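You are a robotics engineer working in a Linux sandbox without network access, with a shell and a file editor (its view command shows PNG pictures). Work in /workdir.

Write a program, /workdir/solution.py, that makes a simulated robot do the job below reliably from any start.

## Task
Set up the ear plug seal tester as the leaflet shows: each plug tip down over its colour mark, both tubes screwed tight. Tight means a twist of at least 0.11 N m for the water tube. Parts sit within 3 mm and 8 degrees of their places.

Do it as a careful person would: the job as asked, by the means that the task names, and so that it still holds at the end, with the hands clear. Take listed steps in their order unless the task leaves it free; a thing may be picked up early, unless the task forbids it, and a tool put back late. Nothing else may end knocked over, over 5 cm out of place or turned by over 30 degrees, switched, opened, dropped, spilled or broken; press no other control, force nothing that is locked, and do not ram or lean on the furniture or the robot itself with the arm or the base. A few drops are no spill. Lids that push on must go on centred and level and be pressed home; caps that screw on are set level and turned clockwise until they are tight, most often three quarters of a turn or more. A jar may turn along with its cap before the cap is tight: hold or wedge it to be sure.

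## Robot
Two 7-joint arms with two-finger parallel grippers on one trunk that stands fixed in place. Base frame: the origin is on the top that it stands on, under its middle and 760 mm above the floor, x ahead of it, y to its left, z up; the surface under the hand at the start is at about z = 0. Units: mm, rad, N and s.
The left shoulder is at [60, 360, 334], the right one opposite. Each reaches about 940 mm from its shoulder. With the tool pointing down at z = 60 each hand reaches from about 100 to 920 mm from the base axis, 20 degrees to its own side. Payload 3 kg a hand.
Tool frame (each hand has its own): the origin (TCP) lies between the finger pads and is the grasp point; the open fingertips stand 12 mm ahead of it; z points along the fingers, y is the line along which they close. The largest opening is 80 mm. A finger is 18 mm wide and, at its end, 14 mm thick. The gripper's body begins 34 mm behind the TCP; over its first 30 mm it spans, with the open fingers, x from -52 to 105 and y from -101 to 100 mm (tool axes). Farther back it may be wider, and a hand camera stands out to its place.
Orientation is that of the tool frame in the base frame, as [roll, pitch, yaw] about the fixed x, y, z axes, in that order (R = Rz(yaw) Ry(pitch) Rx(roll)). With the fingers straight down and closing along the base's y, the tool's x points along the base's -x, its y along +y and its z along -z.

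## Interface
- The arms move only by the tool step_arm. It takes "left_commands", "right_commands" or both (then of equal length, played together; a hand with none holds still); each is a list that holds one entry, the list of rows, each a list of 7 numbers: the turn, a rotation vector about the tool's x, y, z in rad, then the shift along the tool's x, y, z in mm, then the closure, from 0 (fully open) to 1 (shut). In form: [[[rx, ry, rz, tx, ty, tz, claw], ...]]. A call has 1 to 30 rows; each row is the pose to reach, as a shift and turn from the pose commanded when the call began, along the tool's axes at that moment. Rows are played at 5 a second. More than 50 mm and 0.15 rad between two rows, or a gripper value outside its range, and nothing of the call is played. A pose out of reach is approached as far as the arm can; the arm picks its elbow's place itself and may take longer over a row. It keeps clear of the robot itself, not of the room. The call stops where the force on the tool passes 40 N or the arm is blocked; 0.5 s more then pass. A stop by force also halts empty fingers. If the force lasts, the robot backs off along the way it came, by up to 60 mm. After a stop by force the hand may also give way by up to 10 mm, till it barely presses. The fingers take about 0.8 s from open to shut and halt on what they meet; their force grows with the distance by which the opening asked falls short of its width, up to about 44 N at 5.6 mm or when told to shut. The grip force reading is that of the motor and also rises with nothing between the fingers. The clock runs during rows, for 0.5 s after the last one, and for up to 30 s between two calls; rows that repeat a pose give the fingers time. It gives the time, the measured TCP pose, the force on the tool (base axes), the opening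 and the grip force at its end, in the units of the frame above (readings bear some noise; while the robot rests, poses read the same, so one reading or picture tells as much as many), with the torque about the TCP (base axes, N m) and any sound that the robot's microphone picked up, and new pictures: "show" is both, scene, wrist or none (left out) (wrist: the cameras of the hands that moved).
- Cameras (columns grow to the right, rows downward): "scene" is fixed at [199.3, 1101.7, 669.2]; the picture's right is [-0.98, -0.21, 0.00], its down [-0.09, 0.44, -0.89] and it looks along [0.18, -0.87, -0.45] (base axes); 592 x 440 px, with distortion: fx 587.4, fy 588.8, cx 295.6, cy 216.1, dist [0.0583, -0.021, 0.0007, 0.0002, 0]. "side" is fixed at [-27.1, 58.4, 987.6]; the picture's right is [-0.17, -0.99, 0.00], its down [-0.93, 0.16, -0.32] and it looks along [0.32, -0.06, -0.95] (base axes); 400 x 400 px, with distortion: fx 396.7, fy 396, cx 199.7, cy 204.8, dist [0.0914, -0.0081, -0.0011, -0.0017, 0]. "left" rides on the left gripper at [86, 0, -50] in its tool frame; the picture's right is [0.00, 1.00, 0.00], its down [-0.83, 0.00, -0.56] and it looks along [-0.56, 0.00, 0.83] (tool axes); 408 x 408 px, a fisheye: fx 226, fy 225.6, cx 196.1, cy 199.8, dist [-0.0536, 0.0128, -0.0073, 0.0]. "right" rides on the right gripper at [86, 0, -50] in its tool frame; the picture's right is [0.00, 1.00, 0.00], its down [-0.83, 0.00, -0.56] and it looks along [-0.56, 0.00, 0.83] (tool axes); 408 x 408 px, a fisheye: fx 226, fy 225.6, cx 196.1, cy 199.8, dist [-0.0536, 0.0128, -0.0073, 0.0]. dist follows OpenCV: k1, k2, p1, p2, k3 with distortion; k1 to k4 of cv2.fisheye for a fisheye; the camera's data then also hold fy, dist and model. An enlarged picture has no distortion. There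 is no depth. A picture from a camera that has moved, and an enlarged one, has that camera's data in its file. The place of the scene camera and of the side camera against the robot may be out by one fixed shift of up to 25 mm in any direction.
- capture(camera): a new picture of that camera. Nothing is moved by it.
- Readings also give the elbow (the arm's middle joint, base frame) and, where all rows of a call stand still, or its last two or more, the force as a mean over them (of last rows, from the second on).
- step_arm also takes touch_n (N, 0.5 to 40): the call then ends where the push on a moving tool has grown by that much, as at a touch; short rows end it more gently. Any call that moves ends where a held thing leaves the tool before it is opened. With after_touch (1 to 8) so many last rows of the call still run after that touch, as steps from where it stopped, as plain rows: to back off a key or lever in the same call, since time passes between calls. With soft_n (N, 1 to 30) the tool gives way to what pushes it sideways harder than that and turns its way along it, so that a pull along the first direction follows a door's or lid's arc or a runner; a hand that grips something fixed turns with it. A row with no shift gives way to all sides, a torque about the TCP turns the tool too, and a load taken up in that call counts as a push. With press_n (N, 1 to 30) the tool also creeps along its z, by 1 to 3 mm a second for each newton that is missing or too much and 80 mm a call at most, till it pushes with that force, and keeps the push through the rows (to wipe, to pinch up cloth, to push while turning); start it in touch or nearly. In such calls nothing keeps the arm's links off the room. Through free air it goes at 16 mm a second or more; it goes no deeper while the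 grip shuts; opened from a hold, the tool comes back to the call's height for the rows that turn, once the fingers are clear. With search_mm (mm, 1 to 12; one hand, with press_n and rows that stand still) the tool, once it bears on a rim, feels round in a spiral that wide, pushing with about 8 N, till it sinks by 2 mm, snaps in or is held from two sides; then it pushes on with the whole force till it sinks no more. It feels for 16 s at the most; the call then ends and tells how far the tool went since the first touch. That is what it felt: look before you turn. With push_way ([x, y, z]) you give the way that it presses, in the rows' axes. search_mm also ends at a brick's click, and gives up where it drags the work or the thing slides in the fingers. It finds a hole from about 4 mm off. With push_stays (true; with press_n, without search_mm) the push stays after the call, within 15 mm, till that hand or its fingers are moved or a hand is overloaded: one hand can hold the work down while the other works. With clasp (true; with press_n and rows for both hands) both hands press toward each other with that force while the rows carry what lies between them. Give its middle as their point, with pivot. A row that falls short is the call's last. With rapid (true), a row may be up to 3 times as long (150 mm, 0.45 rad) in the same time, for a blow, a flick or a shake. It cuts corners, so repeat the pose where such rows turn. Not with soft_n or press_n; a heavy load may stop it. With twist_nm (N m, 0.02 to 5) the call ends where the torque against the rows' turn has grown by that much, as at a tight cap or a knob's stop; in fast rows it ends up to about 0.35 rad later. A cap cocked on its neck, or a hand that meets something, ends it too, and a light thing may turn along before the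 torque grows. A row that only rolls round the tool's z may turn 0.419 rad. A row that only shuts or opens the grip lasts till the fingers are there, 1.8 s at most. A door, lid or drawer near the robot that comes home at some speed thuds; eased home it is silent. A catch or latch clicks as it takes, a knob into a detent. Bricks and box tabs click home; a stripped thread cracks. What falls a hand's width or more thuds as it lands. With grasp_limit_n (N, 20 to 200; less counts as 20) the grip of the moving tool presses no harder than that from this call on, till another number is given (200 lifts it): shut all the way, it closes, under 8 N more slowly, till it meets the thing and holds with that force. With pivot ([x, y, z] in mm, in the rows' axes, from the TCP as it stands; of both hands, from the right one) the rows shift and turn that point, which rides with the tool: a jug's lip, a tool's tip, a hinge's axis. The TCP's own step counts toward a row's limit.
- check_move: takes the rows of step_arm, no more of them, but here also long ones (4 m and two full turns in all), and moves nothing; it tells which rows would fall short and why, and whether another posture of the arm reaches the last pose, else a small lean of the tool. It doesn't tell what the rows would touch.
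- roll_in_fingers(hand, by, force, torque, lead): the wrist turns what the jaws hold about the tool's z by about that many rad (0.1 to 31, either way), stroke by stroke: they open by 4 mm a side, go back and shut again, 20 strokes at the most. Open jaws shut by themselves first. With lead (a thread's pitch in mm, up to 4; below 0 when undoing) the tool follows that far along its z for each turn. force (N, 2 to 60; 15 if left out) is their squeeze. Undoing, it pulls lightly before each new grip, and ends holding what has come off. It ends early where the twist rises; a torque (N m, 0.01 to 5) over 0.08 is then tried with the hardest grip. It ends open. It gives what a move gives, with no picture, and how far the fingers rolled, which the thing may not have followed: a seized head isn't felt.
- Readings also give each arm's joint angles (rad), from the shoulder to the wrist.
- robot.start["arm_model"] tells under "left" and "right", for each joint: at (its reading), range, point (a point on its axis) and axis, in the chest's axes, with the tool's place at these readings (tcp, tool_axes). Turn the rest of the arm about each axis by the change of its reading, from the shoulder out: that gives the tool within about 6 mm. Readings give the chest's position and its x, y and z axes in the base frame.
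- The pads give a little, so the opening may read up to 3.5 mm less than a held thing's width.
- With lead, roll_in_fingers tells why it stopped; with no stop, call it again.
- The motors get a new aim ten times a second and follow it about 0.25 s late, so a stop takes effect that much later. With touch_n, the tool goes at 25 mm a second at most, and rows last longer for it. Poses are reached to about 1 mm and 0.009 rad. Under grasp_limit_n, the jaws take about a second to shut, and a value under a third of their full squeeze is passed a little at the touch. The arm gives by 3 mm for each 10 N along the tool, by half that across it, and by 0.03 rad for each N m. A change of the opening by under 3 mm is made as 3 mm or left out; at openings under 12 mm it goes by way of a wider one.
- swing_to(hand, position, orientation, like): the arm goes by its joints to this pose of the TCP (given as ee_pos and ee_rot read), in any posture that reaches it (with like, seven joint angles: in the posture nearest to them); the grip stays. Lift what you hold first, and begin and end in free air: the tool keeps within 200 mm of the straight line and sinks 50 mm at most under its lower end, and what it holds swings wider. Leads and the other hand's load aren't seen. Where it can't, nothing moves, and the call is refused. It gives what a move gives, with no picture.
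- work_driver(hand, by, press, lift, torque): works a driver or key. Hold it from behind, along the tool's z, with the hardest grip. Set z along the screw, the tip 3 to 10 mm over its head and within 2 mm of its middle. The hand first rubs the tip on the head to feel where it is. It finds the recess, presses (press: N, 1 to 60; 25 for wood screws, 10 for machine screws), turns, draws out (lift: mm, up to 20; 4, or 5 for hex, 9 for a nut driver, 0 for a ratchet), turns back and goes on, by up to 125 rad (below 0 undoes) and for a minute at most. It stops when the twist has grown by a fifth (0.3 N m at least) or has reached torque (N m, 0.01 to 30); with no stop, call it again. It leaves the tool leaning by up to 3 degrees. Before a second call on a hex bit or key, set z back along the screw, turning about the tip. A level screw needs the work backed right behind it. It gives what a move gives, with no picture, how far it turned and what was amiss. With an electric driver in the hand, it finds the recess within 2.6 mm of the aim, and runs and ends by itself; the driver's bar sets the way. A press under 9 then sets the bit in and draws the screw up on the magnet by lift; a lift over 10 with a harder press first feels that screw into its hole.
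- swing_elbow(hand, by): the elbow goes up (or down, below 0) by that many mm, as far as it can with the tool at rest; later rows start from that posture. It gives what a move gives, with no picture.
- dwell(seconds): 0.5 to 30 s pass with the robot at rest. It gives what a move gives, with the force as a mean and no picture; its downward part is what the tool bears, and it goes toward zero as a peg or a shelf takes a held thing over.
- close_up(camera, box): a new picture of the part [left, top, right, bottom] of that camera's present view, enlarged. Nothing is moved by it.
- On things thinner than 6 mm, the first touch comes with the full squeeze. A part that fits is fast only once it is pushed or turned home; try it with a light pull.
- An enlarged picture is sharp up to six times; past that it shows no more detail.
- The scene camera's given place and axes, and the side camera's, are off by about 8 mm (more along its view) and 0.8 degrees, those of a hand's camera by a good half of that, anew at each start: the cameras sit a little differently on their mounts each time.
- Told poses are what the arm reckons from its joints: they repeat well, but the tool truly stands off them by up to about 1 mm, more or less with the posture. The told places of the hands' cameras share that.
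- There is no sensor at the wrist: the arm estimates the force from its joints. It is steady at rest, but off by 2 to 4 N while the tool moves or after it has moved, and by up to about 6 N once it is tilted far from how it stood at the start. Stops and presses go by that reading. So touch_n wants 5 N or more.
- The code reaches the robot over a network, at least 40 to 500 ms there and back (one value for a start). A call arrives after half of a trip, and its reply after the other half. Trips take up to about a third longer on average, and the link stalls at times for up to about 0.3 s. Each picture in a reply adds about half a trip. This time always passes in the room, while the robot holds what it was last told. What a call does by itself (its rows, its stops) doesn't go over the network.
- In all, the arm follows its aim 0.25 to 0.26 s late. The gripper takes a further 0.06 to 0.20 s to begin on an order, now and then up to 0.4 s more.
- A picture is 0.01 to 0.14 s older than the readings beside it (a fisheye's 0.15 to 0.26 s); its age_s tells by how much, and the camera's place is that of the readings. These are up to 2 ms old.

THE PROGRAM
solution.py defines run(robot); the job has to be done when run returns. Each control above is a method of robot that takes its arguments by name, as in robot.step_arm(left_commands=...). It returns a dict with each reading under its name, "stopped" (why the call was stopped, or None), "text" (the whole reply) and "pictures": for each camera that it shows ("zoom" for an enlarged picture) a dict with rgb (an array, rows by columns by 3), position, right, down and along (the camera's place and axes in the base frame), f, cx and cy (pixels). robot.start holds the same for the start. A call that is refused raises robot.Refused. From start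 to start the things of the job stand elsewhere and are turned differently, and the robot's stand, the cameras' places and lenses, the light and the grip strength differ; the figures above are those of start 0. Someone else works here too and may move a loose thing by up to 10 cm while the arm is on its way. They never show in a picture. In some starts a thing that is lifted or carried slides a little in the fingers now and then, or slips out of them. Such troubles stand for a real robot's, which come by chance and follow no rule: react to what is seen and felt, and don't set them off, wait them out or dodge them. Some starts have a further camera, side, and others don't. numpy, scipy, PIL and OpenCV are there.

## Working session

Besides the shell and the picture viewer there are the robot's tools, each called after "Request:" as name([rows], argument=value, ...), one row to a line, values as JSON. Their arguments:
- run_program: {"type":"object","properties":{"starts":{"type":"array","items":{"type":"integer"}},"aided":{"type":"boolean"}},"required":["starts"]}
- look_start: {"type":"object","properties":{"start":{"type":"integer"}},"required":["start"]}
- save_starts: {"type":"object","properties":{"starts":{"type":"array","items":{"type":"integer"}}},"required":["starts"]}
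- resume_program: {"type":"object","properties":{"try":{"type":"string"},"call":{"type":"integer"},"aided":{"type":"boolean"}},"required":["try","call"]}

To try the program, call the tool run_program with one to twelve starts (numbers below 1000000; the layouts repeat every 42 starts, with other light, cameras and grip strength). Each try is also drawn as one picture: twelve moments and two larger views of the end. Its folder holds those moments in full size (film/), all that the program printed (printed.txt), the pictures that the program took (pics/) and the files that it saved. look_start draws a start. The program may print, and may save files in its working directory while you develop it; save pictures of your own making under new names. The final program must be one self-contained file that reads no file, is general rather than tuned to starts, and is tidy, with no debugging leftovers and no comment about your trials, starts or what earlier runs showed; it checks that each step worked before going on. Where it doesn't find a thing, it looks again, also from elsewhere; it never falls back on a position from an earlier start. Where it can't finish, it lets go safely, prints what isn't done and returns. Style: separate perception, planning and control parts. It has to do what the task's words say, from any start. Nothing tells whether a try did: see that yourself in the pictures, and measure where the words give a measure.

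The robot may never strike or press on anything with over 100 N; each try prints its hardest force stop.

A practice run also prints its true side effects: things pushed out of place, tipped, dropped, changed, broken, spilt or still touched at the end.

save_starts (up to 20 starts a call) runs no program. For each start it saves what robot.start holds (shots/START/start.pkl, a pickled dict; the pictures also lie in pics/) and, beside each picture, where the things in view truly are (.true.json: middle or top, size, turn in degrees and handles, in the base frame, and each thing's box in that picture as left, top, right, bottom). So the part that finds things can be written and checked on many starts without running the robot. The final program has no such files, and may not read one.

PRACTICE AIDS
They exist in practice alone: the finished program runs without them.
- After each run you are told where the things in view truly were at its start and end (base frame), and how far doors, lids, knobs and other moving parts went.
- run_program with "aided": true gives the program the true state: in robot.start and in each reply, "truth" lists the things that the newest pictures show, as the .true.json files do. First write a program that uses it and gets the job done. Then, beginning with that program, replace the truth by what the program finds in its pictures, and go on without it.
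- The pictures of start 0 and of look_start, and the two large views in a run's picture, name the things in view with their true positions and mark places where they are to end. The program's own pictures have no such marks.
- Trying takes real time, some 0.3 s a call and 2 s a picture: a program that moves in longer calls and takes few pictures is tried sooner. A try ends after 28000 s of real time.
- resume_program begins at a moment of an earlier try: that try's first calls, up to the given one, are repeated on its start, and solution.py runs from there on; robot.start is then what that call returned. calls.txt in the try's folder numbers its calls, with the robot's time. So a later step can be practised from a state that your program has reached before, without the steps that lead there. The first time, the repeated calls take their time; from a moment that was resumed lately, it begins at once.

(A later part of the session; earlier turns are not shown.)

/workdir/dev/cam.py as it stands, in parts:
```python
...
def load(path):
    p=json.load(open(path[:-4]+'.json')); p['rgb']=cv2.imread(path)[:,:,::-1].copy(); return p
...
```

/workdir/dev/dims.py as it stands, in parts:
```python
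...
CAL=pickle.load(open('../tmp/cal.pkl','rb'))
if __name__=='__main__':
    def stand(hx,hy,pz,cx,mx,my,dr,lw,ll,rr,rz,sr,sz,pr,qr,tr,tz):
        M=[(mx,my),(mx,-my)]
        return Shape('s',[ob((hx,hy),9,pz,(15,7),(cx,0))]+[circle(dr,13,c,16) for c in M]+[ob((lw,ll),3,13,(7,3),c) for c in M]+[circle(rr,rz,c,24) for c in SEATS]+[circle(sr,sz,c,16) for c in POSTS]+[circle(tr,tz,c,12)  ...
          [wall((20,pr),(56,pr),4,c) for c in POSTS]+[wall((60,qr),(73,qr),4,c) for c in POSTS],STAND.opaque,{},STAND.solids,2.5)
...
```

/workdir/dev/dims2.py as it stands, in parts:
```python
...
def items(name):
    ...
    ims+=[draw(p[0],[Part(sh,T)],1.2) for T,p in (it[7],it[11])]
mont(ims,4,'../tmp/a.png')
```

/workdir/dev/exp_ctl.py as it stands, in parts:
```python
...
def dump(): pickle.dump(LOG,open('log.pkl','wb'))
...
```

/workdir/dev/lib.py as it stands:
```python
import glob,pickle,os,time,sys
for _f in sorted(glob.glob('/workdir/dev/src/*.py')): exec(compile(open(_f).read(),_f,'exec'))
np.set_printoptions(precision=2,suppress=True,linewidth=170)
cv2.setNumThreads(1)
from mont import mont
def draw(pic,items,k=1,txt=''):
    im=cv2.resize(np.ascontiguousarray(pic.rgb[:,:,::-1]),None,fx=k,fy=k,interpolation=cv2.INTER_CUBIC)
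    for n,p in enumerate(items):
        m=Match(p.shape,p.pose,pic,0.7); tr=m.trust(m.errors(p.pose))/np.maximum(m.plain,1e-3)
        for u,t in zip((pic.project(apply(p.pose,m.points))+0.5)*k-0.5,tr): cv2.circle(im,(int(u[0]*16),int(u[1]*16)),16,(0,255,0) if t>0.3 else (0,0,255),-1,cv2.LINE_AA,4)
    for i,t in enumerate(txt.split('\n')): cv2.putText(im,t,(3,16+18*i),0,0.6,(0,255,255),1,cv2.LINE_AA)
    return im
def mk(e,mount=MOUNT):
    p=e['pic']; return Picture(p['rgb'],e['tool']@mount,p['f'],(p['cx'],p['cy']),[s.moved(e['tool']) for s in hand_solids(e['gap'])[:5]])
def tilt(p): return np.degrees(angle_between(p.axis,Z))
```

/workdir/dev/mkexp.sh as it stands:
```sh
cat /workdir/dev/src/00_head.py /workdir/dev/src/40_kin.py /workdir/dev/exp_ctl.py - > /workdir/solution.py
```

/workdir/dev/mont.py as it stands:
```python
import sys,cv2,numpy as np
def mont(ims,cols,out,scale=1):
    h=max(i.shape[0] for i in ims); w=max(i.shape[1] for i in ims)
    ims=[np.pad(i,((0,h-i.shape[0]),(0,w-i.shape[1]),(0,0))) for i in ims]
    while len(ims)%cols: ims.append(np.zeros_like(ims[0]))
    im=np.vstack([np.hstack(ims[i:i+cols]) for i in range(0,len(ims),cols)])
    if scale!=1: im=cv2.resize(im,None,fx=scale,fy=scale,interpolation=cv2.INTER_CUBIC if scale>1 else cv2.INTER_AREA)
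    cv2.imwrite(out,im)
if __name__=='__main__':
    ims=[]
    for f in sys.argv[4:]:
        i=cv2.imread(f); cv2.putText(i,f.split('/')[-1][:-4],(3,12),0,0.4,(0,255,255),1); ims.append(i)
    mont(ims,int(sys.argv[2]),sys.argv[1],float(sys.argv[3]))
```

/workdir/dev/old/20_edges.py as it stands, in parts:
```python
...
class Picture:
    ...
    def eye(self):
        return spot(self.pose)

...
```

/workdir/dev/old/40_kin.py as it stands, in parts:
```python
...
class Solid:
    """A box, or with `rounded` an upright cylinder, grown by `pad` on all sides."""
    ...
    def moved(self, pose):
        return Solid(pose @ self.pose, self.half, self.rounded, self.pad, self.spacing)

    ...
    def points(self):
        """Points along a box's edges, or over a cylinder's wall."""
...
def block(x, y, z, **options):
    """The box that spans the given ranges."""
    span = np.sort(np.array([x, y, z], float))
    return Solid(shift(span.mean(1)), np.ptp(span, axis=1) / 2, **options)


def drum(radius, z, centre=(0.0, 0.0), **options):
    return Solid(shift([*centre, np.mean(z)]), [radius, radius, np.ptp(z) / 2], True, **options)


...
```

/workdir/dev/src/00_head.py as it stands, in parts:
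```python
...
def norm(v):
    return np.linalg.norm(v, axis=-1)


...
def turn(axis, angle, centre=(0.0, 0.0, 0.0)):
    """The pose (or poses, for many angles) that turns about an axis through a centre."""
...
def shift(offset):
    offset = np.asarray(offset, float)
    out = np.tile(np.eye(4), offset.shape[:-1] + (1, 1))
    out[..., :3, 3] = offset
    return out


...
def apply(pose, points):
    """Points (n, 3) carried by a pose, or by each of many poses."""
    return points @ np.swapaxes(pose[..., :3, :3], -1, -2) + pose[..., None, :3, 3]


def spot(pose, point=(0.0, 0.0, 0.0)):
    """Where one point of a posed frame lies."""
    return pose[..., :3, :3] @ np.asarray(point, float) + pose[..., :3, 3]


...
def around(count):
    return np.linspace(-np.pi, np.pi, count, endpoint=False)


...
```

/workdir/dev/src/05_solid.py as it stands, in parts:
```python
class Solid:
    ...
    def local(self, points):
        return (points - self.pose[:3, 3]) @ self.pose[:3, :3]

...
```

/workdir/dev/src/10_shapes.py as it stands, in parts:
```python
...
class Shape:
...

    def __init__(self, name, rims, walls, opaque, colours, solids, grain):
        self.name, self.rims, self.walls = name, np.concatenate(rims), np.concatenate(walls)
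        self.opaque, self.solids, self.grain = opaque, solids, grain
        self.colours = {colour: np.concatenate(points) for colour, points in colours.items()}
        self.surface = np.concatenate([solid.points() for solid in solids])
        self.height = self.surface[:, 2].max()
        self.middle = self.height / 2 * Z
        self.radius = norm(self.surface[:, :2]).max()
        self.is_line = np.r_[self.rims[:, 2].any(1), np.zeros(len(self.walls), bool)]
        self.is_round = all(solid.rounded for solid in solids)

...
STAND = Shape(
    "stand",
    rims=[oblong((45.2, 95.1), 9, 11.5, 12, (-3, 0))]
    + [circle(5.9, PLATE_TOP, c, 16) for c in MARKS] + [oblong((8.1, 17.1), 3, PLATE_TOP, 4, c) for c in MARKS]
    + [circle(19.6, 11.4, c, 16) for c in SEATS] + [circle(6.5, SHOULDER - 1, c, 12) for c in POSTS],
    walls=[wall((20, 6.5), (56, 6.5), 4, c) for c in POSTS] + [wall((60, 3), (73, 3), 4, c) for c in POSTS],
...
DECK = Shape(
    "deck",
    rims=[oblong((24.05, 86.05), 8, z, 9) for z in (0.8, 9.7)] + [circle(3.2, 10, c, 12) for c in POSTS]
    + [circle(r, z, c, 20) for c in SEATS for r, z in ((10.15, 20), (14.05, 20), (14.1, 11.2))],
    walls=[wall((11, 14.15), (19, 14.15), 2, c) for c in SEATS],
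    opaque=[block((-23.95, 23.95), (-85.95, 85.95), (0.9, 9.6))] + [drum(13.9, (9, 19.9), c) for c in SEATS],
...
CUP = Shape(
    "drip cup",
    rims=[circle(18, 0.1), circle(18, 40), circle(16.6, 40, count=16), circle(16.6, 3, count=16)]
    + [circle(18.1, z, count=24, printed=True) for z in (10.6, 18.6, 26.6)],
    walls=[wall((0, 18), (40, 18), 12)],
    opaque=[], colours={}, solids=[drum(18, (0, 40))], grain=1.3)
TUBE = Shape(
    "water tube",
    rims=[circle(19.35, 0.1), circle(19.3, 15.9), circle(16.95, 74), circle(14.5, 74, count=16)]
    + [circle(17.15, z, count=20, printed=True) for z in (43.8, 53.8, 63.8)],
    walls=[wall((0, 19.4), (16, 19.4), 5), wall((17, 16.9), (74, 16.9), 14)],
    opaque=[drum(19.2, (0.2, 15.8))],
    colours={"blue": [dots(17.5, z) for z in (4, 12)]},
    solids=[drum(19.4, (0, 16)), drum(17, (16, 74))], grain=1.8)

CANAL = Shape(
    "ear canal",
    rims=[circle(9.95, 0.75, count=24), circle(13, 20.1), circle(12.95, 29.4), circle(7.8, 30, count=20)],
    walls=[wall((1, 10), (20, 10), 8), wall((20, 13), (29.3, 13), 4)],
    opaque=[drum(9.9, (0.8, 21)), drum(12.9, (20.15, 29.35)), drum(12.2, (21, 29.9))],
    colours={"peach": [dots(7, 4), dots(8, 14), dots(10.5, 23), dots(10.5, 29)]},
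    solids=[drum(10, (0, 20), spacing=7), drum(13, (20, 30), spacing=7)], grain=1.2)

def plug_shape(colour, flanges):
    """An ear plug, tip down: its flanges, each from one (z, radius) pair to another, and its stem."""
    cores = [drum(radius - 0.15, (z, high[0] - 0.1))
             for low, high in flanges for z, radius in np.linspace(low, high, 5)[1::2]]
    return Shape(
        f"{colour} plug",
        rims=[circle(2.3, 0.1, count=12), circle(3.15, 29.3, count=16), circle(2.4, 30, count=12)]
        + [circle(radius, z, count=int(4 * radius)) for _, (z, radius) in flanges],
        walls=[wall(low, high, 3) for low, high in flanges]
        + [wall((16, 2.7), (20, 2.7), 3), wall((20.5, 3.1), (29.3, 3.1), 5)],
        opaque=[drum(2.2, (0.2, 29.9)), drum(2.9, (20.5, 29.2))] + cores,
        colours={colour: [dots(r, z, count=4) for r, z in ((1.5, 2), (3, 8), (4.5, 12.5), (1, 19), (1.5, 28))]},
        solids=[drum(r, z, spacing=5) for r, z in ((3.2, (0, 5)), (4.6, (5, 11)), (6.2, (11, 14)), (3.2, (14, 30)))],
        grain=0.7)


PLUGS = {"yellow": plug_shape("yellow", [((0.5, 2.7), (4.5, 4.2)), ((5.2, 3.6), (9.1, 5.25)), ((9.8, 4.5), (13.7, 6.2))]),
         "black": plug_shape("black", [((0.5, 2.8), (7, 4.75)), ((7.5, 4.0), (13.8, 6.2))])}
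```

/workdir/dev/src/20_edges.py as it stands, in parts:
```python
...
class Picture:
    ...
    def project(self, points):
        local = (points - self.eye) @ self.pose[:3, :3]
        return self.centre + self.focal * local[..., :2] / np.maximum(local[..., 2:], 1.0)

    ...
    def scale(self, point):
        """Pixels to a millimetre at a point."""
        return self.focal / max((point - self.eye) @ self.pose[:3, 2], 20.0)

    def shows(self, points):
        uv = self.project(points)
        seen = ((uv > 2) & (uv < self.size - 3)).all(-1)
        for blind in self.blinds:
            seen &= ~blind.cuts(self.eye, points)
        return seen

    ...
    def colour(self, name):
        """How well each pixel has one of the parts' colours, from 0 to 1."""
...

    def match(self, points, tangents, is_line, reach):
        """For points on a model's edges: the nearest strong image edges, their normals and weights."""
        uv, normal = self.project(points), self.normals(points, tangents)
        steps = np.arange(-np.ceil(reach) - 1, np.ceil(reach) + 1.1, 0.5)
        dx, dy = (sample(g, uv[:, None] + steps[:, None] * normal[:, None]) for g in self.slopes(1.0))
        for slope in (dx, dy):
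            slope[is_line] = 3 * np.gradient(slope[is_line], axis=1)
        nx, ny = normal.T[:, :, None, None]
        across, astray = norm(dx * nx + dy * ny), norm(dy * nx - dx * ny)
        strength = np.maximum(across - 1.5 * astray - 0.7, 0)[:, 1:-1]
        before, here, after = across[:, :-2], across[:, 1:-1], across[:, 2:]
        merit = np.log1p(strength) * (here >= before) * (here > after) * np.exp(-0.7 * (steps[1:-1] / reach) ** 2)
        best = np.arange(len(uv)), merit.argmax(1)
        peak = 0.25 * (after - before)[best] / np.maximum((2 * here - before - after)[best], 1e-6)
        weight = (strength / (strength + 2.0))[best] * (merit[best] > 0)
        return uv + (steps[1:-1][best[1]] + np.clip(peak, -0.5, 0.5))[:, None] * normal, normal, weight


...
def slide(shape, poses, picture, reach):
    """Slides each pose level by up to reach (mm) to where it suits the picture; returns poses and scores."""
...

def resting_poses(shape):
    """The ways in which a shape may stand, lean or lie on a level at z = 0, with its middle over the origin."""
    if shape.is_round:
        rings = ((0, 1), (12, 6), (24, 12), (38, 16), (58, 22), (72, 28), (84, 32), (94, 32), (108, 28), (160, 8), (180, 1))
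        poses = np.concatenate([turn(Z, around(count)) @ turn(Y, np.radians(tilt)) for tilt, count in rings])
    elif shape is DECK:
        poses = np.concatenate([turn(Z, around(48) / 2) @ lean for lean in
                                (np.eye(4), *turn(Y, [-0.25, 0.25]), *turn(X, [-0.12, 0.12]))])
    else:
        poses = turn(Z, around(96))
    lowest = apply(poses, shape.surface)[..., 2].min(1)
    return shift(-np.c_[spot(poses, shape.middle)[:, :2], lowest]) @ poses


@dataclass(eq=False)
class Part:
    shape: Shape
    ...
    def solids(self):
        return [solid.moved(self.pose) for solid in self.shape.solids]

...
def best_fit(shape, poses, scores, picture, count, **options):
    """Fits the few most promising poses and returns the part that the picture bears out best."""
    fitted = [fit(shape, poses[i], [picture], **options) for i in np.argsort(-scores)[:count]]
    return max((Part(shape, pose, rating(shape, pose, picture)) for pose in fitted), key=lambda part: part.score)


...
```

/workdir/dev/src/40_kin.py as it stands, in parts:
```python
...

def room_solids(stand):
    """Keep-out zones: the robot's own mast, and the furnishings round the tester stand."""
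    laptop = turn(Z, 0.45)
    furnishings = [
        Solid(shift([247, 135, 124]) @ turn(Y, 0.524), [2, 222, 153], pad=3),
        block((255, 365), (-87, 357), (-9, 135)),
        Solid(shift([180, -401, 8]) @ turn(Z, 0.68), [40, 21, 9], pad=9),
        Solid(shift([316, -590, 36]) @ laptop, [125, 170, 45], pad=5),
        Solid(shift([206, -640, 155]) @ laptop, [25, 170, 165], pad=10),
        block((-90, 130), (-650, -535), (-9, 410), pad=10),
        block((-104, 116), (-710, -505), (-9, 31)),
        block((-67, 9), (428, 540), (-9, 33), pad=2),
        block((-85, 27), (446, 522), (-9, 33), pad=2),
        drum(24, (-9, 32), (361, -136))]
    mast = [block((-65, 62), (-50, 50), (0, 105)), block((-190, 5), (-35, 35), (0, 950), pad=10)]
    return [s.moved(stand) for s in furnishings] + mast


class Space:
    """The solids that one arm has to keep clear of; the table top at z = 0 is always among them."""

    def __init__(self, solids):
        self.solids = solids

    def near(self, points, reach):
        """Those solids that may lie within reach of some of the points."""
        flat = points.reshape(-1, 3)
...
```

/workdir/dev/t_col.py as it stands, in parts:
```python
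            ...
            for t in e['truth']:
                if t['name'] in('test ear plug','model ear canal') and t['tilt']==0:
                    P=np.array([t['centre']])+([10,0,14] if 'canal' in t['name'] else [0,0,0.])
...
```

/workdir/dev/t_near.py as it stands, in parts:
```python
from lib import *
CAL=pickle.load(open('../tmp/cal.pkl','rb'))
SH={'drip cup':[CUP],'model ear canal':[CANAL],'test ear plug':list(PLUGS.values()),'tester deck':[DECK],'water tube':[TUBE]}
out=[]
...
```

```bash
cd /workdir/dev && python - <<'E'
s=open('src/20_edges.py').read()
a=s.index('def resting_poses'); b=s.index('@dataclass(eq=False)\nclass Part')
s=s[:a]+'''def resting_poses(shape, quick=False):
    """The ways in which a shape may stand, lean or lie on a level at z = 0, with its middle over the origin."""
    if shape.is_round:
        rings = [(0, 1), (22, 10), (shape.lying_tilt, 32), (180, 1)]
        if not quick:
            rings += [(11, 6), (36, 16), (56, 22), (shape.lying_tilt - 14, 28), (shape.lying_tilt + 14, 28), (160, 8)]
        poses = np.concatenate([turn(Z, around(count)) @ turn(Y, np.radians(tilt)) for tilt, count in rings])
    elif shape is DECK:
        poses = np.concatenate([turn(Z, around(48) / 2) @ lean for lean in
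                                (np.eye(4), *turn(Y, [-0.25, 0.25]), *turn(X, [-0.12, 0.12]))])
    else:
        poses = turn(Z, around(96))
    lowest = apply(poses, shape.surface)[..., 2].min(1)
    return shift(-np.c_[spot(poses, shape.middle)[:, :2], lowest]) @ poses


'''+s[b:]
open('src/20_edges.py','w').write(s)
s=open('src/10_shapes.py').read()
s=s.replace("colours, solids, grain):","colours, solids, grain, lying_tilt=90.0):").replace("self.opaque, self.solids, self.grain = opaque, solids, grain","self.opaque, self.solids, self.grain, self.lying_tilt = opaque, solids, grain, lying_tilt")
s=s.replace("drum(17, (16, 74))], grain=1.8)","drum(17, (16, 74))], grain=1.8, lying_tilt=92.3)")
s=s.replace("spacing=7)], grain=1.2)","spacing=7)], grain=1.2, lying_tilt=82.0)")
s=s.replace("        grain=0.7)","        grain=0.7, lying_tilt=79.0)")
open('src/10_shapes.py','w').write(s)
s=open('src/40_kin.py').read()
a=s.index('def room_solids'); b=s.index('class Space')
s=s[:a]+s[b:]
open('src/40_kin.py','w').write(s)
E
cat > src/30_scene.py <<'E'


def furnishings():
    """Keep-out zones in the stand's frame: leaflet, mouse, laptop, tripod, ear block and plug case."""
    laptop = turn(Z, 0.45)
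    return [Solid(shift([244, 135, 124]) @ turn(Y, 0.524), [2, 222, 153], pad=3),
            block((252, 362), (-87, 357), (-9, 135)),
            Solid(shift([177, -401, 8]) @ turn(Z, 0.68), [40, 21, 9], pad=9),
            Solid(shift([313, -590, 36]) @ laptop, [125, 170, 45], pad=5),
            Solid(shift([203, -640, 155]) @ laptop, [25, 170, 165], pad=10),
            block((-93, 127), (-650, -535), (-9, 410), pad=10),
            block((-107, 113), (-710, -505), (-9, 31)),
            block((-70, 6), (428, 540), (-9, 33), pad=2),
            block((-88, 24), (446, 522), (-9, 33), pad=2),
            drum(24, (-9, 32), (358, -136))]


BOARD_LEVEL = 9.0
BOARD = [block((-92, 148), (-350, 350), (-BOARD_LEVEL, 0)), block((-57, -31), (-260, -160), (0, 19)),
         block((64, 104), (171, 179), (0, 8)), block((64, 104), (281, 289), (0, 8))]
MAST = [block((-65, 62), (-50, 50), (0, 105)), block((-190, 5), (-35, 35), (0, 950), pad=10)]


class Scene:
    """What is known of the bench: the furnishings, the stand, the parts fitted to it and those lying about."""

    def __init__(self, stand):
        self.stand = Part(STAND, stand)
        self.board = [solid.moved(stand) for solid in BOARD]
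        self.room = [solid.moved(stand) for solid in furnishings()] + MAST
        self.loose, self.fitted = [], {}

    def level(self, points):
        """The height of the table, the board or the stand's plate under each point."""
        out = np.zeros(points.shape[:-1])
        for solid in (self.board[0], self.stand.solids()[0]):
            over = (np.abs(solid.local(points)[..., :2]) < solid.half[:2]).all(-1)
            out = np.where(over, spot(solid.pose)[2] + solid.half[2], out)
        return out


def candidates(shape, pictures, scene):
    """Parts of one shape that pictures from one place may show on the bench."""
    grid = np.mgrid[-40:720:40, -600:601:40, 0:1].reshape(3, -1).T.astype(float)
    grid[:, 2] = scene.level(grid)
    middles = grid + 0.7 * shape.middle
    margins = np.array([np.minimum(uv := p.project(middles), p.size - uv).min(1) * p.shows(middles) for p in pictures])
    resting, guesses = resting_poses(shape, quick=True), []
    for point, middle, margin, index in zip(grid, middles, margins.max(0), margins.argmax(0)):
        picture = pictures[index]
        if margin > 10 and all(picture.has_colour(colour, middle, 30 + 0.6 * shape.height) for colour in shape.colours):
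            poses, scores = slide(shape, shift(point) @ resting, picture, 24)
            guesses.append((scores.max(), poses, scores, picture))
    guesses.sort(key=lambda guess: -guess[0])
    return [(best_fit(shape, *guess[1:], 2), guess[0], guess[3]) for guess in guesses[:12]]
E
python - <<'E'
s=open('/workdir/dev/src/20_edges.py').read()
s=s.replace('''    def match(self, points''','''    def has_colour(self, name, point, reach):
        """Whether a colour shows anywhere within reach (mm) of a point."""
        span = reach * self.scale(point)
        (left, top), (right, bottom) = np.maximum(self.project(point) + [[-span], [span]], 0).astype(int)
        return (self.colour(name)[top:bottom, left:right] > 0.5).sum() > 20 * self.scale(point) ** 2

    def match(self, points''')
open('/workdir/dev/src/20_edges.py','w').write(s)
E
cat > t_det.py <<'E'
from lib import *
CAL=pickle.load(open('../tmp/cal.pkl','rb'))
SH={'drip cup':[CUP],'model ear canal':[CANAL],'test ear plug':list(PLUGS.values()),'tester deck':[DECK],'water tube':[TUBE]}
from multiprocessing import Pool
def job(key):
    f,h=key; M,T=CAL[key]; L=[e for e in pickle.load(open(f,'rb')) if e['hand']==h and e['tag']=='tile']
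    pics=[mk(e,M) for e in L]; sc=Scene(T); res=[]
    tr={(t['name'],tuple(t['centre'])):t for e in L for t in e['truth'] if t['name'] in SH}
    for n,shs in SH.items():
        for sh in shs:
            t0=time.time(); C=candidates(sh,pics,sc); dt=time.time()-t0
            for p,s,pic in C:
                d=[(norm(p.middle-t['centre']),t['name'],t['tilt'],tuple(t['centre'])) for t in tr.values()]
                same=[x for x in d if x[1]==n]; ok=bool(same) and min(same)[0]<12
                res.append((key,sh.name,ok,min(same) if ok else min(d),p.score,s,p.pose,pics.index(pic),dt))
    return res,list(tr.values())
if __name__=='__main__':
    R=Pool(2).map(job,list(CAL)); pickle.dump(R,open('../tmp/det.pkl','wb'))
    for n,shs in SH.items():
        for sh in shs:
            T={};F=[];dt=[]
            for res,tr in R:
                for r in res:
                    if r[1]==sh.name:
                        dt.append(r[8])
                        if r[2]: k=(r[0],r[3][3]); T[k]=max(T.get(k,(0,0)),(r[4],r[5]))
                        else: F.append((r[4],r[5],r[3][0]))
            T=np.array(sorted(T.values())); F=np.array(sorted(F))[::-1]
            print(sh.name,'dt %.1f'%np.mean(dt),len(T),'\n true',T[:12,0],np.median(T[:,0]),'slide',np.sort(T[:,1])[:5],'\n false far',F[F[:,2]>45][:10,0],'\n false near',F[F[:,2]<45][:10,0])
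E
time python t_det.py
```

```text
drip cup dt 2.5 32 
 true [0.24 0.27 0.29 0.31 0.31 0.32 0.33 0.33 0.34 0.35 0.35 0.36] 0.4501677252976096 slide [0.22 0.25 0.25 0.25 0.26] 
 false far [0.67 0.49 0.47 0.39 0.36 0.36 0.36 0.36 0.36 0.35] 
 false near [0.35 0.34 0.34 0.33 0.33 0.32 0.32 0.32 0.32 0.31]
ear canal dt 1.5 36 
 true [0.44 0.53 0.55 0.55 0.55 0.56 0.57 0.57 0.57 0.58 0.59 0.6 ] 0.6286834602961033 slide [0.59 0.59 0.66 0.66 0.67] 
 false far [0.37 0.37 0.33 0.33 0.32 0.32 0.32 0.32 0.31 0.31] 
 false near [0.57 0.57 0.48 0.47 0.42 0.38 0.33 0.33 0.32 0.31]
yellow plug dt 2.1 21 
 true [0.   0.   0.   0.   0.46 0.48 0.48 0.48 0.5  0.5  0.51 0.51] 0.5097945544228735 slide [0.1  0.4  0.43 0.46 0.61] 
 false far [0.63 0.54 0.52 0.5  0.46 0.46 0.42 0.41 0.4  0.4 ] 
 false near [0.25 0.21 0.2  0.18 0.16 0.16 0.16 0.16 0.16 0.16]
black plug dt 16.1 15 
 true [0.   0.36 0.41 0.41 0.42 0.52 0.54 0.57 0.6  0.6  0.6  0.6 ] 0.5739293783264242 slide [0.44 0.46 0.51 0.52 0.57] 
 false far [0.73 0.72 0.7  0.7  0.65 0.65 0.64 0.63 0.63 0.62] 
 false near [0.]
deck dt 1.5 14 
 true [0.65 0.68 0.68 0.69 0.69 0.69 0.7  0.71 0.71 0.73 0.73 0.73] 0.7013306502132077 slide [0.93 0.99 1.01 1.02 1.05] 
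 false far [0.53 0.47 0.45 0.42 0.38 0.33 0.33 0.33 0.33 0.33] 
 false near [0.22 0.21 0.2  0.2  0.19 0.19 0.19 0.18 0.18 0.18]
water tube dt 0.7 33 
 true [0.28 0.34 0.39 0.4  0.44 0.46 0.46 0.47 0.48 0.49 0.5  0.51] 0.5259032523301612 slide [0.33 0.34 0.35 0.39 0.41] 
 false far [0.31 0.31 0.3  0.3  0.3  0.29 0.29 0.29 0.29 0.29] 
 false near [0.28 0.27 0.27 0.26 0.25 0.24 0.23 0.23 0.23 0.23]
real	6m2.814s
user	11m26.520s
sys	0m2.254s
```

```bash
cd /workdir/dev && cat > v_det.py <<'E'
from lib import *
CAL=pickle.load(open('../tmp/cal.pkl','rb')); R=pickle.load(open('../tmp/det.pkl','rb'))
SH={s.name:s for s in [CUP,CANAL,TUBE,DECK,*PLUGS.values()]}
LOG={}
def crop(r):
    f,h=r[0]
    if f not in LOG: LOG[f]=pickle.load(open(f,'rb'))
    e=[e for e in LOG[f] if e['hand']==h and e['tag']=='tile'][r[7]]; pic=mk(e,CAL[r[0]][0]); p=Part(SH[r[1]],r[6])
    im=draw(pic,[p],2); u=(pic.project(p.middle)*2).astype(int)+200; im=np.pad(im,((200,200),(200,200),(0,0)))[u[1]-90:u[1]+90,u[0]-90:u[0]+90].copy()
    cv2.putText(im,'%s %.2f %d,%d'%(f[17:19],r[4],*p.middle[:2]),(2,12),0,0.45,(0,255,255),1,cv2.LINE_AA); return im
ims=[]
for n in SH:
    F=sorted([r for res,_ in R for r in res if r[1]==n and not r[2]],key=lambda r:-r[4])
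    seen=[];G=[]
    for r in F:
        if all(norm(spot(r[6])-s)>15 for s in seen): G.append(r); seen.append(spot(r[6]))
    if n not in('deck','water tube'): ims+=[crop(r) for r in G[:7]]
T={}
for res,_ in R:
    for r in res:
        if r[2] and r[1] in('drip cup','water tube'):
            k=(r[0],r[3][3])
            if k not in T or r[4]>T[k][4]: T[k]=r
ims+=[crop(r) for r in sorted(T.values(),key=lambda r:r[4])[:7]]
mont(ims,7,'../tmp/a.png')
E
python v_det.py
```

```text
(no output)
```

View /workdir/tmp/a.png

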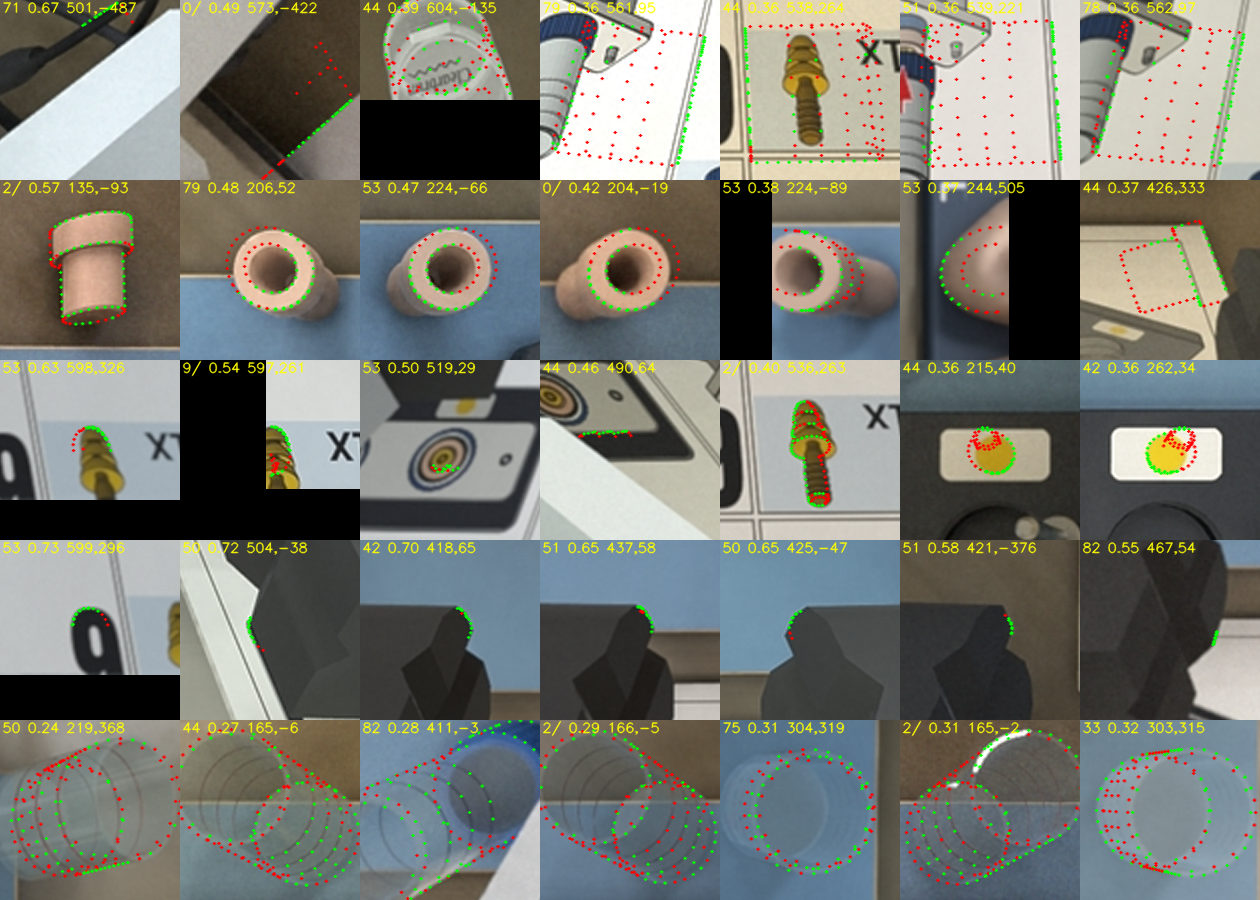

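```bash
cd /workdir && ls runs/009_start1 runs/010_start1; cut -c1-260 runs/010_start1/printed.txt | head -40; echo; cut -c1-330 runs/008_start1/printed.txt | head -40
```

```text
runs/009_start1:
calls.txt
film
film.png
log.pkl
pics
printed.txt
solution.py

runs/010_start1:
calls.txt
film
film.png
log.pkl
pics
printed.txt
solution.py
swing None dq 1.21 dt 2.7 wall 1.7 qerr [-0.76 -0.    0.76  0.   -0.02  0.    0.01] [-3.6  4.  -1.6  0.5 -0.1  0.3] []
GO grip model ear canal t=44.4 p=[ 391.5 -194.2   42.1] e=[ 0.5 -0.2 -0.1] F=[-0.6  0.7  0.2] T=[-0.02 -0.04  0.12] gap=24.5 gf=18.2 []
GO lift t=45.6 p=[ 391.3 -194.4  131.6] e=[ 0.7 -0.4  0.4] F=[-0.3  0.5 -1.7] T=[-0.09  0.02  0.07] gap=24.2 gf=17.8 []
[[499, -135, 15, 57, 0], [392, -195, 113, 16, 1]]
[[499, -135, 15, 57, 0], [392, -194, 113, 16, 1]]
GO over t=49.6 p=[296.5 -33.9 123.1] e=[ 0.3  0.4 -0.1] F=[-0.4  1.4  0.5] T=[-0.08 -0.07  0.14] gap=24.5 gf=18.1 []
[[499, -135, 15, 57, 0], [297, -33, 105, 61, 1]]
GO insert t=51.1 p=[296.6 -33.8 118.7] e=[  0.1   0.4 -21.7] F=[-0.3  1.5  1.3] T=[-0.02 -0.13  0.03] gap=24.5 gf=17.6 ['stopped in row 4 (right hand): the force on the tool changed by as much as was asked; the ']
[[499, -135, 15, 57, 0], [297, -33, 101, 61, 1]]
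GO press t=53.5 p=[296.8 -33.9 118.4] e=[-0.1 -0.2  0.3] F=[-0.7  0.7  4.2] T=[-0.01 -0.1   0.  ] gap=24.5 gf=17.9 []
[[499, -135, 15, 57, 0], [298, -33, 100, 61, 1]] [[297, 0, 77, -90, 0]]
GO press t=55.8 p=[296.9 -34.  113.8] e=[-0.  -0.1  4.6] F=[-0.6 -0.4  0.4] T=[ 0.03 -0.08 -0.02] gap=24.2 gf=17.9 []
[[499, -135, 15, 57, 0], [297, -33, 96, 61, 1]] [[297, 0, 77, -90, 0]]
GO press t=58.2 p=[297.1 -33.6  99.1] e=[-0.4  0.2 14.7] F=[-8.6 -8.1 29.3] T=[-0.02 -0.22  0.06] gap=24.5 gf=18.1 []
[[499, -135, 15, 57, 0], [298, -33, 82, 61, 0]] [[297, 0, 77, -90, 0]]
GO open t=59.9 p=[297.2 -33.7  99.1] e=[-0.  -0.1 -0. ] F=[-1.8  0.4  0.6] T=[ 0.05 -0.12  0.03] gap=44.2 gf=0.1 []
GO up t=60.8 p=[297.  -34.2 149.8] e=[ 0.5 -0.4  9.3] F=[-0.9  1.  -0.7] T=[ 0.08 -0.04  0.08] gap=44.2 gf=0.0 []
[[499, -135, 15, 57, 0], [298, -33, 82, 61, 0]]
GO grip test ear plug t=69.0 p=[ 376.8 -342.4   39.6] e=[ 0.2 -0.4  0.4] F=[-0.6  1.1  1.1] T=[-0.09 -0.1   0.16] gap=4.5 gf=19.4 []
GO lift t=70.1 p=[ 376.9 -341.6  129.5] e=[0.1 0.4 0.5] F=[-1.1 -0.5  0.7] T=[ 0.06 -0.05  0.03] gap=4.5 gf=19.3 []
[[200, -217, 15, 132, 0], [377, -342, 114, -11, 0]]
[[200, -217, 15, 132, 0], [377, -342, 114, -11, 0]]
GO over t=74.2 p=[296.5 -34.3 131.3] e=[ 0.5  0.3 -0.3] F=[-0.6 -0.6 -0.8] T=[0.13 0.03 0.03] gap=4.5 gf=19.7 []
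[[200, -217, 15, 132, 0], [297, -34, 116, 49, 0]]
GO step t=77.3 p=[297.3 -34.  118.9] e=[-0.2 -0.3  0.1] F=[-0.2  0.9  1.1] T=[-0.15 -0.14  0.03] gap=4.5 gf=19.1 []
[[200, -217, 15, 132, 0], [298, -34, 103, 49, 0]]
GO step t=78.6 p=[297.2 -34.2 117.1] e=[ 0.1 -0.3 -0.1] F=[-1.2 -0.4  0.4] T=[ 0.09 -0.16  0.03] gap=4.5 gf=19.1 []
[[200, -217, 15, 132, 0], [297, -34, 102, 49, 0]]
GO step t=80.0 p=[297.3 -34.  115.1] e=[-0.2 -0.3 -0.1] F=[-1.2  0.5 -0.1] T=[ 0.12 -0.18 -0.01] gap=4.5 gf=19.2 []
[[200, -217, 15, 132, 0], [297, -34, 99, 49, 0]]
GO step t=81.4 p=[297.2 -34.3 113.1] e=[ 0.2 -0.3 -0.1] F=[-2.   0.2  0.5] T=[ 0.01 -0.25  0.  ] gap=4.5 gf=20.0 []
[[200, -217, 15, 132, 0], [297, -34, 97, 49, 0]]
GO step t=82.7 p=[297.2 -34.  111. ] e=[-0.1 -0.2  0. ] F=[-1.9 -0.1  0.4] T=[-0.02 -0.14  0.02] gap=4.5 gf=19.1 []
[[200, -217, 15, 132, 0], [297, -34, 95, 49, 0]]
GO step t=84.1 p=[297.3 -33.8 110.7] e=[-0.3 -0.2 -1.7] F=[-2.3 -1.2  6.3] T=[-0.04 -0.17  0.02] gap=4.5 gf=19.7 []
[[200, -217, 15, 132, 0], [298, -34, 95, 49, 0]]
GO step t=85.4 p=[297.5 -33.6 110.6] e=[-0.6 -0.2 -3.6] F=[-2.7 -1.6  8.9] T=[-0.06 -0.15  0.01] gap=4.5 gf=19.5 []
[[200, -217, 15, 132, 0], [298, -34, 95, 49, 0]]
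GO step t=86.8 p=[297.5 -33.3 110.4] e=[-0.9 -0.1 -5.4] F=[-1.7 -1.2 15.9] T=[-0.05 -0.15 -0.01] gap=4.5 gf=19.4 []
[[200, -217, 15, 132, 0], [298, -33, 95, 49, 1]]

swing None dq 1.05 dt 2.5 wall 1.7 qerr [-0.08  0.    0.08 -0.   -0.01  0.    0.  ] [-3.3  2.   5.3  0.5 -0.8  0.6] []
  dwell 8.5 [ 0.2  0.   4.4  0.5 -0.4  0.1]
  dwell 9.6 [ 0.2  0.   4.4  0.4 -0.4  0.2]
  dwell 10.6 [ 0.2  0.   4.4  0.4 -0.4  0.2]
  hold [0. 0. 0. 0. 0. 0. 0.] [ 0.2  0.   4.4  0.4 -0.4  0.2]
  up [-0.01 -0.1   0.   -0.04 -0.02  0.15  0.03] [ 0.5 -1.   3.4  0.1  0.4 -0.5]
  dn [-0.01  0.    0.01  0.    0.    0.   -0.  ] [ 0.2  2.   4.4 -0.3  0.1  0.1]
zoom wall 1.2719078063964844
swing None dq 0.54 dt 1.6 wall 1.2 qerr [-0.05 -0.    0.06  0.    0.03  0.   -0.02] [ 1.6  1.   0.6  0.3  0.3 -0.2] []
  dwell 19.8 [ 1.6  0.   0.6  0.  -0.1  0.2]
  dwell 20.9 [ 1.6  0.   0.6  0.  -0.1  0.2]
  dwell 21.9 [ 1.6  0.   0.6  0.  -0.1  0.2]
  hold [0. 0. 0. 0. 0. 0. 0.] [ 1.6  0.   0.6  0.  -0.1  0.2]
  up [ 0.04 -0.14 -0.04 -0.06 -0.01  0.2   0.  ] [ 1.6 -1.  -0.4  0.1  0.6  0.2]
  dn [ 0.02 -0.   -0.02  0.   -0.01  0.    0.01] [ 1.6 -0.  -0.4 -0.2  0.4  0. ]
zoom wall 1.1572511196136475
swing None dq 1.46 dt 3.2 wall 2.3 qerr [-0.11 -0.01  0.11 -0.   -0.02  0.01  0.01] [-1.6  4.   2.6 -0.5  0.3 -0.6] []
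zoom wall 0.9746494293212891
swing None dq 1.37 dt 2.8 wall 2.3 qerr [-0.01  0.    0.01  0.    0.   -0.    0.  ] [-1.6  0.  -1.4 -0.   0.   0.3] []
zoom wall 1.6053590774536133
swing None dq 1.45 dt 2.9 wall 1.7 qerr [-0.02  0.    0.02 -0.    0.01  0.01 -0.01] [ 3.6 -3.   3.6 -0.1 -0.6  0.3] []
zoom wall 1.1020591259002686
swing None dq 1.73 dt 3.2 wall 2.3 qerr [-0.01  0.    0.02 -0.   -0.    0.    0.  ] [ 0.4  2.  -1.2 -0.3 -0.1  0. ] []
zoom wall 1.0910372734069824
no posture [115.62   0.   196.19]
swing None dq 1.05 dt 2.5 wall 1.9 qerr [-0.05  0.    0.06 -0.   -0.01  0.    0.01] [ 5.1 -2.   1.5  0.1  0.6  0.1] []
  dwell 57.9 [ 1.1 -1.   1.5 -0.1  0.2 -0.2]
  dwell 59.0 [ 1.1 -1.   1.5 -0.1  0.2 -0.2]
  dwell 60.1 [ 1.1 -1.   1.5 -0.1  0.2 -0.2]
  hold [0. 0. 0. 0. 0. 0. 0.] [ 1.1 -1.   1.5 -0.1  0.2 -0.2]
  up [-0.01 -0.1   0.   -0.04 -0.02  0.15  0.04] [ 1.1 -3.   1.5  0.  -0.1 -0.8]
  dn [-0.01  0.    0.01 -0.    0.    0.    0.  ] [ 1.1  1.   1.5 -0.4 -0.   0.1]
zoom wall 1.0676138401031494
swing None dq 0.54 dt 1.7 wall 1.2 qerr [-0.04 -0.    0.04  0.    0.02 -0.   -0.01] [ 0.6 -2.   1.6  0.  -0.4 -0.2] []
  dwell 69.2 [-0.4  2.   1.6 -0.3 -0.2 -0.2]
  dwell 70.3 [-0.4  2.   1.6 -0.3 -0.2 -0.2]
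  dwell 71.4 [-0.4  2.   1.6 -0.3 -0.2 -0.2]
  hold [0. 0. 0. 0. 0. 0. 0.] [-0.4  2.   1.6 -0.3 -0.2 -0.2]
  up [ 0.03 -0.14 -0.03 -0.06 -0.    0.19  0.  ] [-1.6 -0.   1.6  0.1  0.2 -0.3]
  dn [ 0.01  0.   -0.01 -0.   -0.    0.    0.01] [-0.4  2.   1.6  0.2  0.2  0.1]
```

```bash
cd /workdir && sed -n '/^def run/,$p' runs/009_start1/solution.py | cut -c1-240; grep -v '^\[\[' runs/009_start1/printed.txt | cut -c1-210 | tail -22
```

```text
def run(robot):
    L,R=setup(robot)
    L.world+=[drum(20,(9,83),(332,-146)),drum(20,(9,83),(308,-297))]
    L.park();R.park()
    a=L
    pick(a,[381,230,28],66,'tester deck',[np.pi/2,-np.pi/2],200); inhand(a,70); print(tr('tester deck'))
    T=topyaw(a,[297,0,101],[np.pi/2,-np.pi/2],up=50); a.go(T,step=15,hold=3,v='over'); inhand(a,70); print(tr('tester deck'))
    up(a,-28,step=2,touch_n=8,v='insert'); print(tr('tester deck'))
    a.go(hold=10,press_n=10,v='press'); print(tr('tester deck'))
    a.go(gap=66,hold=1,v='open'); up(a,70,v='up'); inhand(a,70,70); print(tr('tester deck'))
    a.park(); a=R
    pick(a,[394,-249,39],44,'model ear canal'); inhand(a,25); print(tr('model ear canal'))
    T=topyaw(a,[297,-34,119],up=40); a.go(T,step=15,hold=3,v='over'); inhand(a,35,25); print(tr('model ear canal'))
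    up(a,-26,step=2,touch_n=6,v='insert'); print(tr('model ear canal'))
    a.go(hold=10,press_n=20,v='press'); print(tr('model ear canal'))
    a.go(gap=44,hold=1,v='open'); up(a,60,v='up'); inhand(a,30,60); print(tr('model ear canal'))
    pick(a,[377,-342,39],24,'test ear plug'); inhand(a,22); print(tr('test ear plug'))
    T=topyaw(a,[297,-34,128],up=40); a.go(T,step=15,hold=3,v='over'); inhand(a,30,25); print(tr('test ear plug'))
    for i in range(12):
        up(a,-2,step=1,hold=2,v='step'); print(tr('test ear plug'))
        if a.rd('wrist_force')[2]>25: break
    inhand(a,22)
    up(a,7,step=1,hold=2,v='pull'); print(tr('test ear plug'))
    up(a,-4,step=1,hold=2,v='back'); print(tr('test ear plug'))
    a.go(gap=24,hold=1,v='open'); up(a,60,v='up'); inhand(a,30,70); print(tr('test ear plug'))
    del L.world[-2]
    pick(a,[332,-146,70],54,'water tube',lim=200); inhand(a,45,30); print(tr('water tube'))
    T=topyaw(a,[297,-34,175],up=30); a.go(T,step=15,hold=3,v='over'); inhand(a,40,60); print(tr('water tube'))
    up(a,-42,step=2,touch_n=6,v='insert'); print(tr('water tube')); inhand(a,40,60)
    for i in range(3):
        a.call('roll_in_fingers',hand='right',by=6.3,force=20,torque=0.2,lead=2.5); a.T=a.meas(); print(a.brief(),tr('water tube'))
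    up(a,60,v='up'); inhand(a,50,90); print(tr('water tube'),tr('tester stand'),tr('tester deck'))
    dump()
GO step t=82.6 None p=[296.8 -34.6 104.2] err=[-1.6  3.   1.4  0.6  0.  -0.2] F=[-1.2  1.9  0. ] T=[-0.13  0.07  0.1 ] gap=4.5 gf=19.9 []
[([200.0, -217.0, 15.0], 132.0, 0), ([297.0, -34.0, 89.0], 56.0, 0)]
GO pull t=85.0 None p=[297.2 -34.4 110.7] err=[-1.6  3.   1.4  0.3 -0.3  0.3] F=[-1.7  1.2  0.3] T=[-0.09 -0.18  0.06] gap=4.5 gf=20.0 []
[([200.0, -217.0, 15.0], 132.0, 0), ([297.0, -34.0, 96.0], 56.0, 0)]
GO back t=86.8 None p=[297.  -34.5 107.4] err=[-1.6  3.   1.4  0.5 -0.1 -0.4] F=[-0.7  0.3  2. ] T=[ 0.08 -0.1   0.07] gap=4.5 gf=20.0 []
[([200.0, -217.0, 15.0], 132.0, 0), ([297.0, -34.0, 92.0], 56.0, 0)]
GO open t=88.0 None p=[297.  -34.5 107.4] err=[-1.6  3.   1.4  0.5 -0.1 -0.4] F=[-0.7  0.3  2. ] T=[ 0.11 -0.09  0.06] gap=24.5 gf=0.1 []
GO up t=89.0 None p=[296.6 -34.2 167.2] err=[ 0.6 -2.   0.4  0.3  0.3 -0.2] F=[0.1 0.8 0.3] T=[-0.03 -0.07  0.03] gap=24.5 gf=0.1 []
[([200.0, -217.0, 15.0], 132.0, 0), ([297.0, -34.0, 33.0], 63.0, 0)]
GO grip water tube t=94.7 None p=[ 331.8 -146.    70.1] err=[-1.6 -2.  -1.4  0.1  0.2 -0.1] F=[-1.1  1.7  0.7] T=[ 0.   -0.25  0.12] gap=33.2 gf=37.2 []
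GO lift t=95.8 None p=[ 331.8 -145.8  159.7] err=[-1.6  0.  -1.4 -0.1  0.3  0.3] F=[-0.5  1.3 -0.1] T=[-0.02 -0.01 -0.03] gap=33.2 gf=36.8 []
[([332.0, -146.0, 136.0], 6.0, 0), ([308.0, -297.0, 46.0], 110.0, 0)]
[([332.0, -146.0, 135.0], 6.0, 0), ([308.0, -297.0, 46.0], 110.0, 0)]
GO over t=99.0 None p=[297.2 -33.7 175.4] err=[ 0.6  3.  -1.6 -0.3 -0.1 -0.4] F=[-0.8  0.8  0. ] T=[-0.03 -0.26  0.03] gap=33.2 gf=37.1 []
[([297.0, -34.0, 151.0], 21.0, 0), ([308.0, -297.0, 46.0], 110.0, 0)]
GO insert t=103.1 stopped in row 18 (right hand): the force on the tool changed by as much as was asked; the commanded pose now lies on the row's line, as far along as the tool got p=[297.3 -33.6 144.2] err=[ -
[([297.0, -34.0, 120.0], 21.0, 0), ([308.0, -297.0, 46.0], 110.0, 0)]
t=132.7 None p=[297.  -33.9 142.2] err=[ 0.  0. -0. -0.  0.  0.] F=[-0.1  1.  -1.2] T=[-0.1   0.06  0.06] gap=51.5 gf=0.0 ['fingers rolled: 6.301', 'strokes: 4'] [([297.0, -34.0, 118.0], 20.0, 0), ([308.0, -297
t=163.1 None p=[296.1 -34.5 139.9] err=[ 0. -0.  0. -0.  0.  0.] F=[-1.   0.7  1.1] T=[ 0.03 -0.09  0.1 ] gap=51.5 gf=0.0 ['fingers rolled: 6.301', 'strokes: 4'] [([297.0, -34.0, 116.0], 18.0, 0), ([308.0, -297
t=201.6 the twist at the wrist rose to the torque asked for p=[296.5 -35.4 137.7] err=[ 0.  0. -0.  0.  0.  0.] F=[-1.2 -0.2  0.2] T=[ 0.14 -0.13 -0.06] gap=51.8 gf=0.0 ['fingers rolled: 5.655', 'strokes: 5', '
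GO up t=203.1 None p=[295.9 -35.4 197.6] err=[ 1.  -0.  -0.   0.2  0.6  0.1] F=[-0.2  0.6 -1.4] T=[-0.04 -0.03 -0.03] gap=32.0 gf=37.2 []
[([297.0, -34.0, 153.0], 24.0, 0), ([308.0, -297.0, 46.0], 110.0, 0)] [([294.0, 0.0, 47.0], -90.0, 0)] [([296.0, 0.0, 116.0], -90.0, 0)]
```

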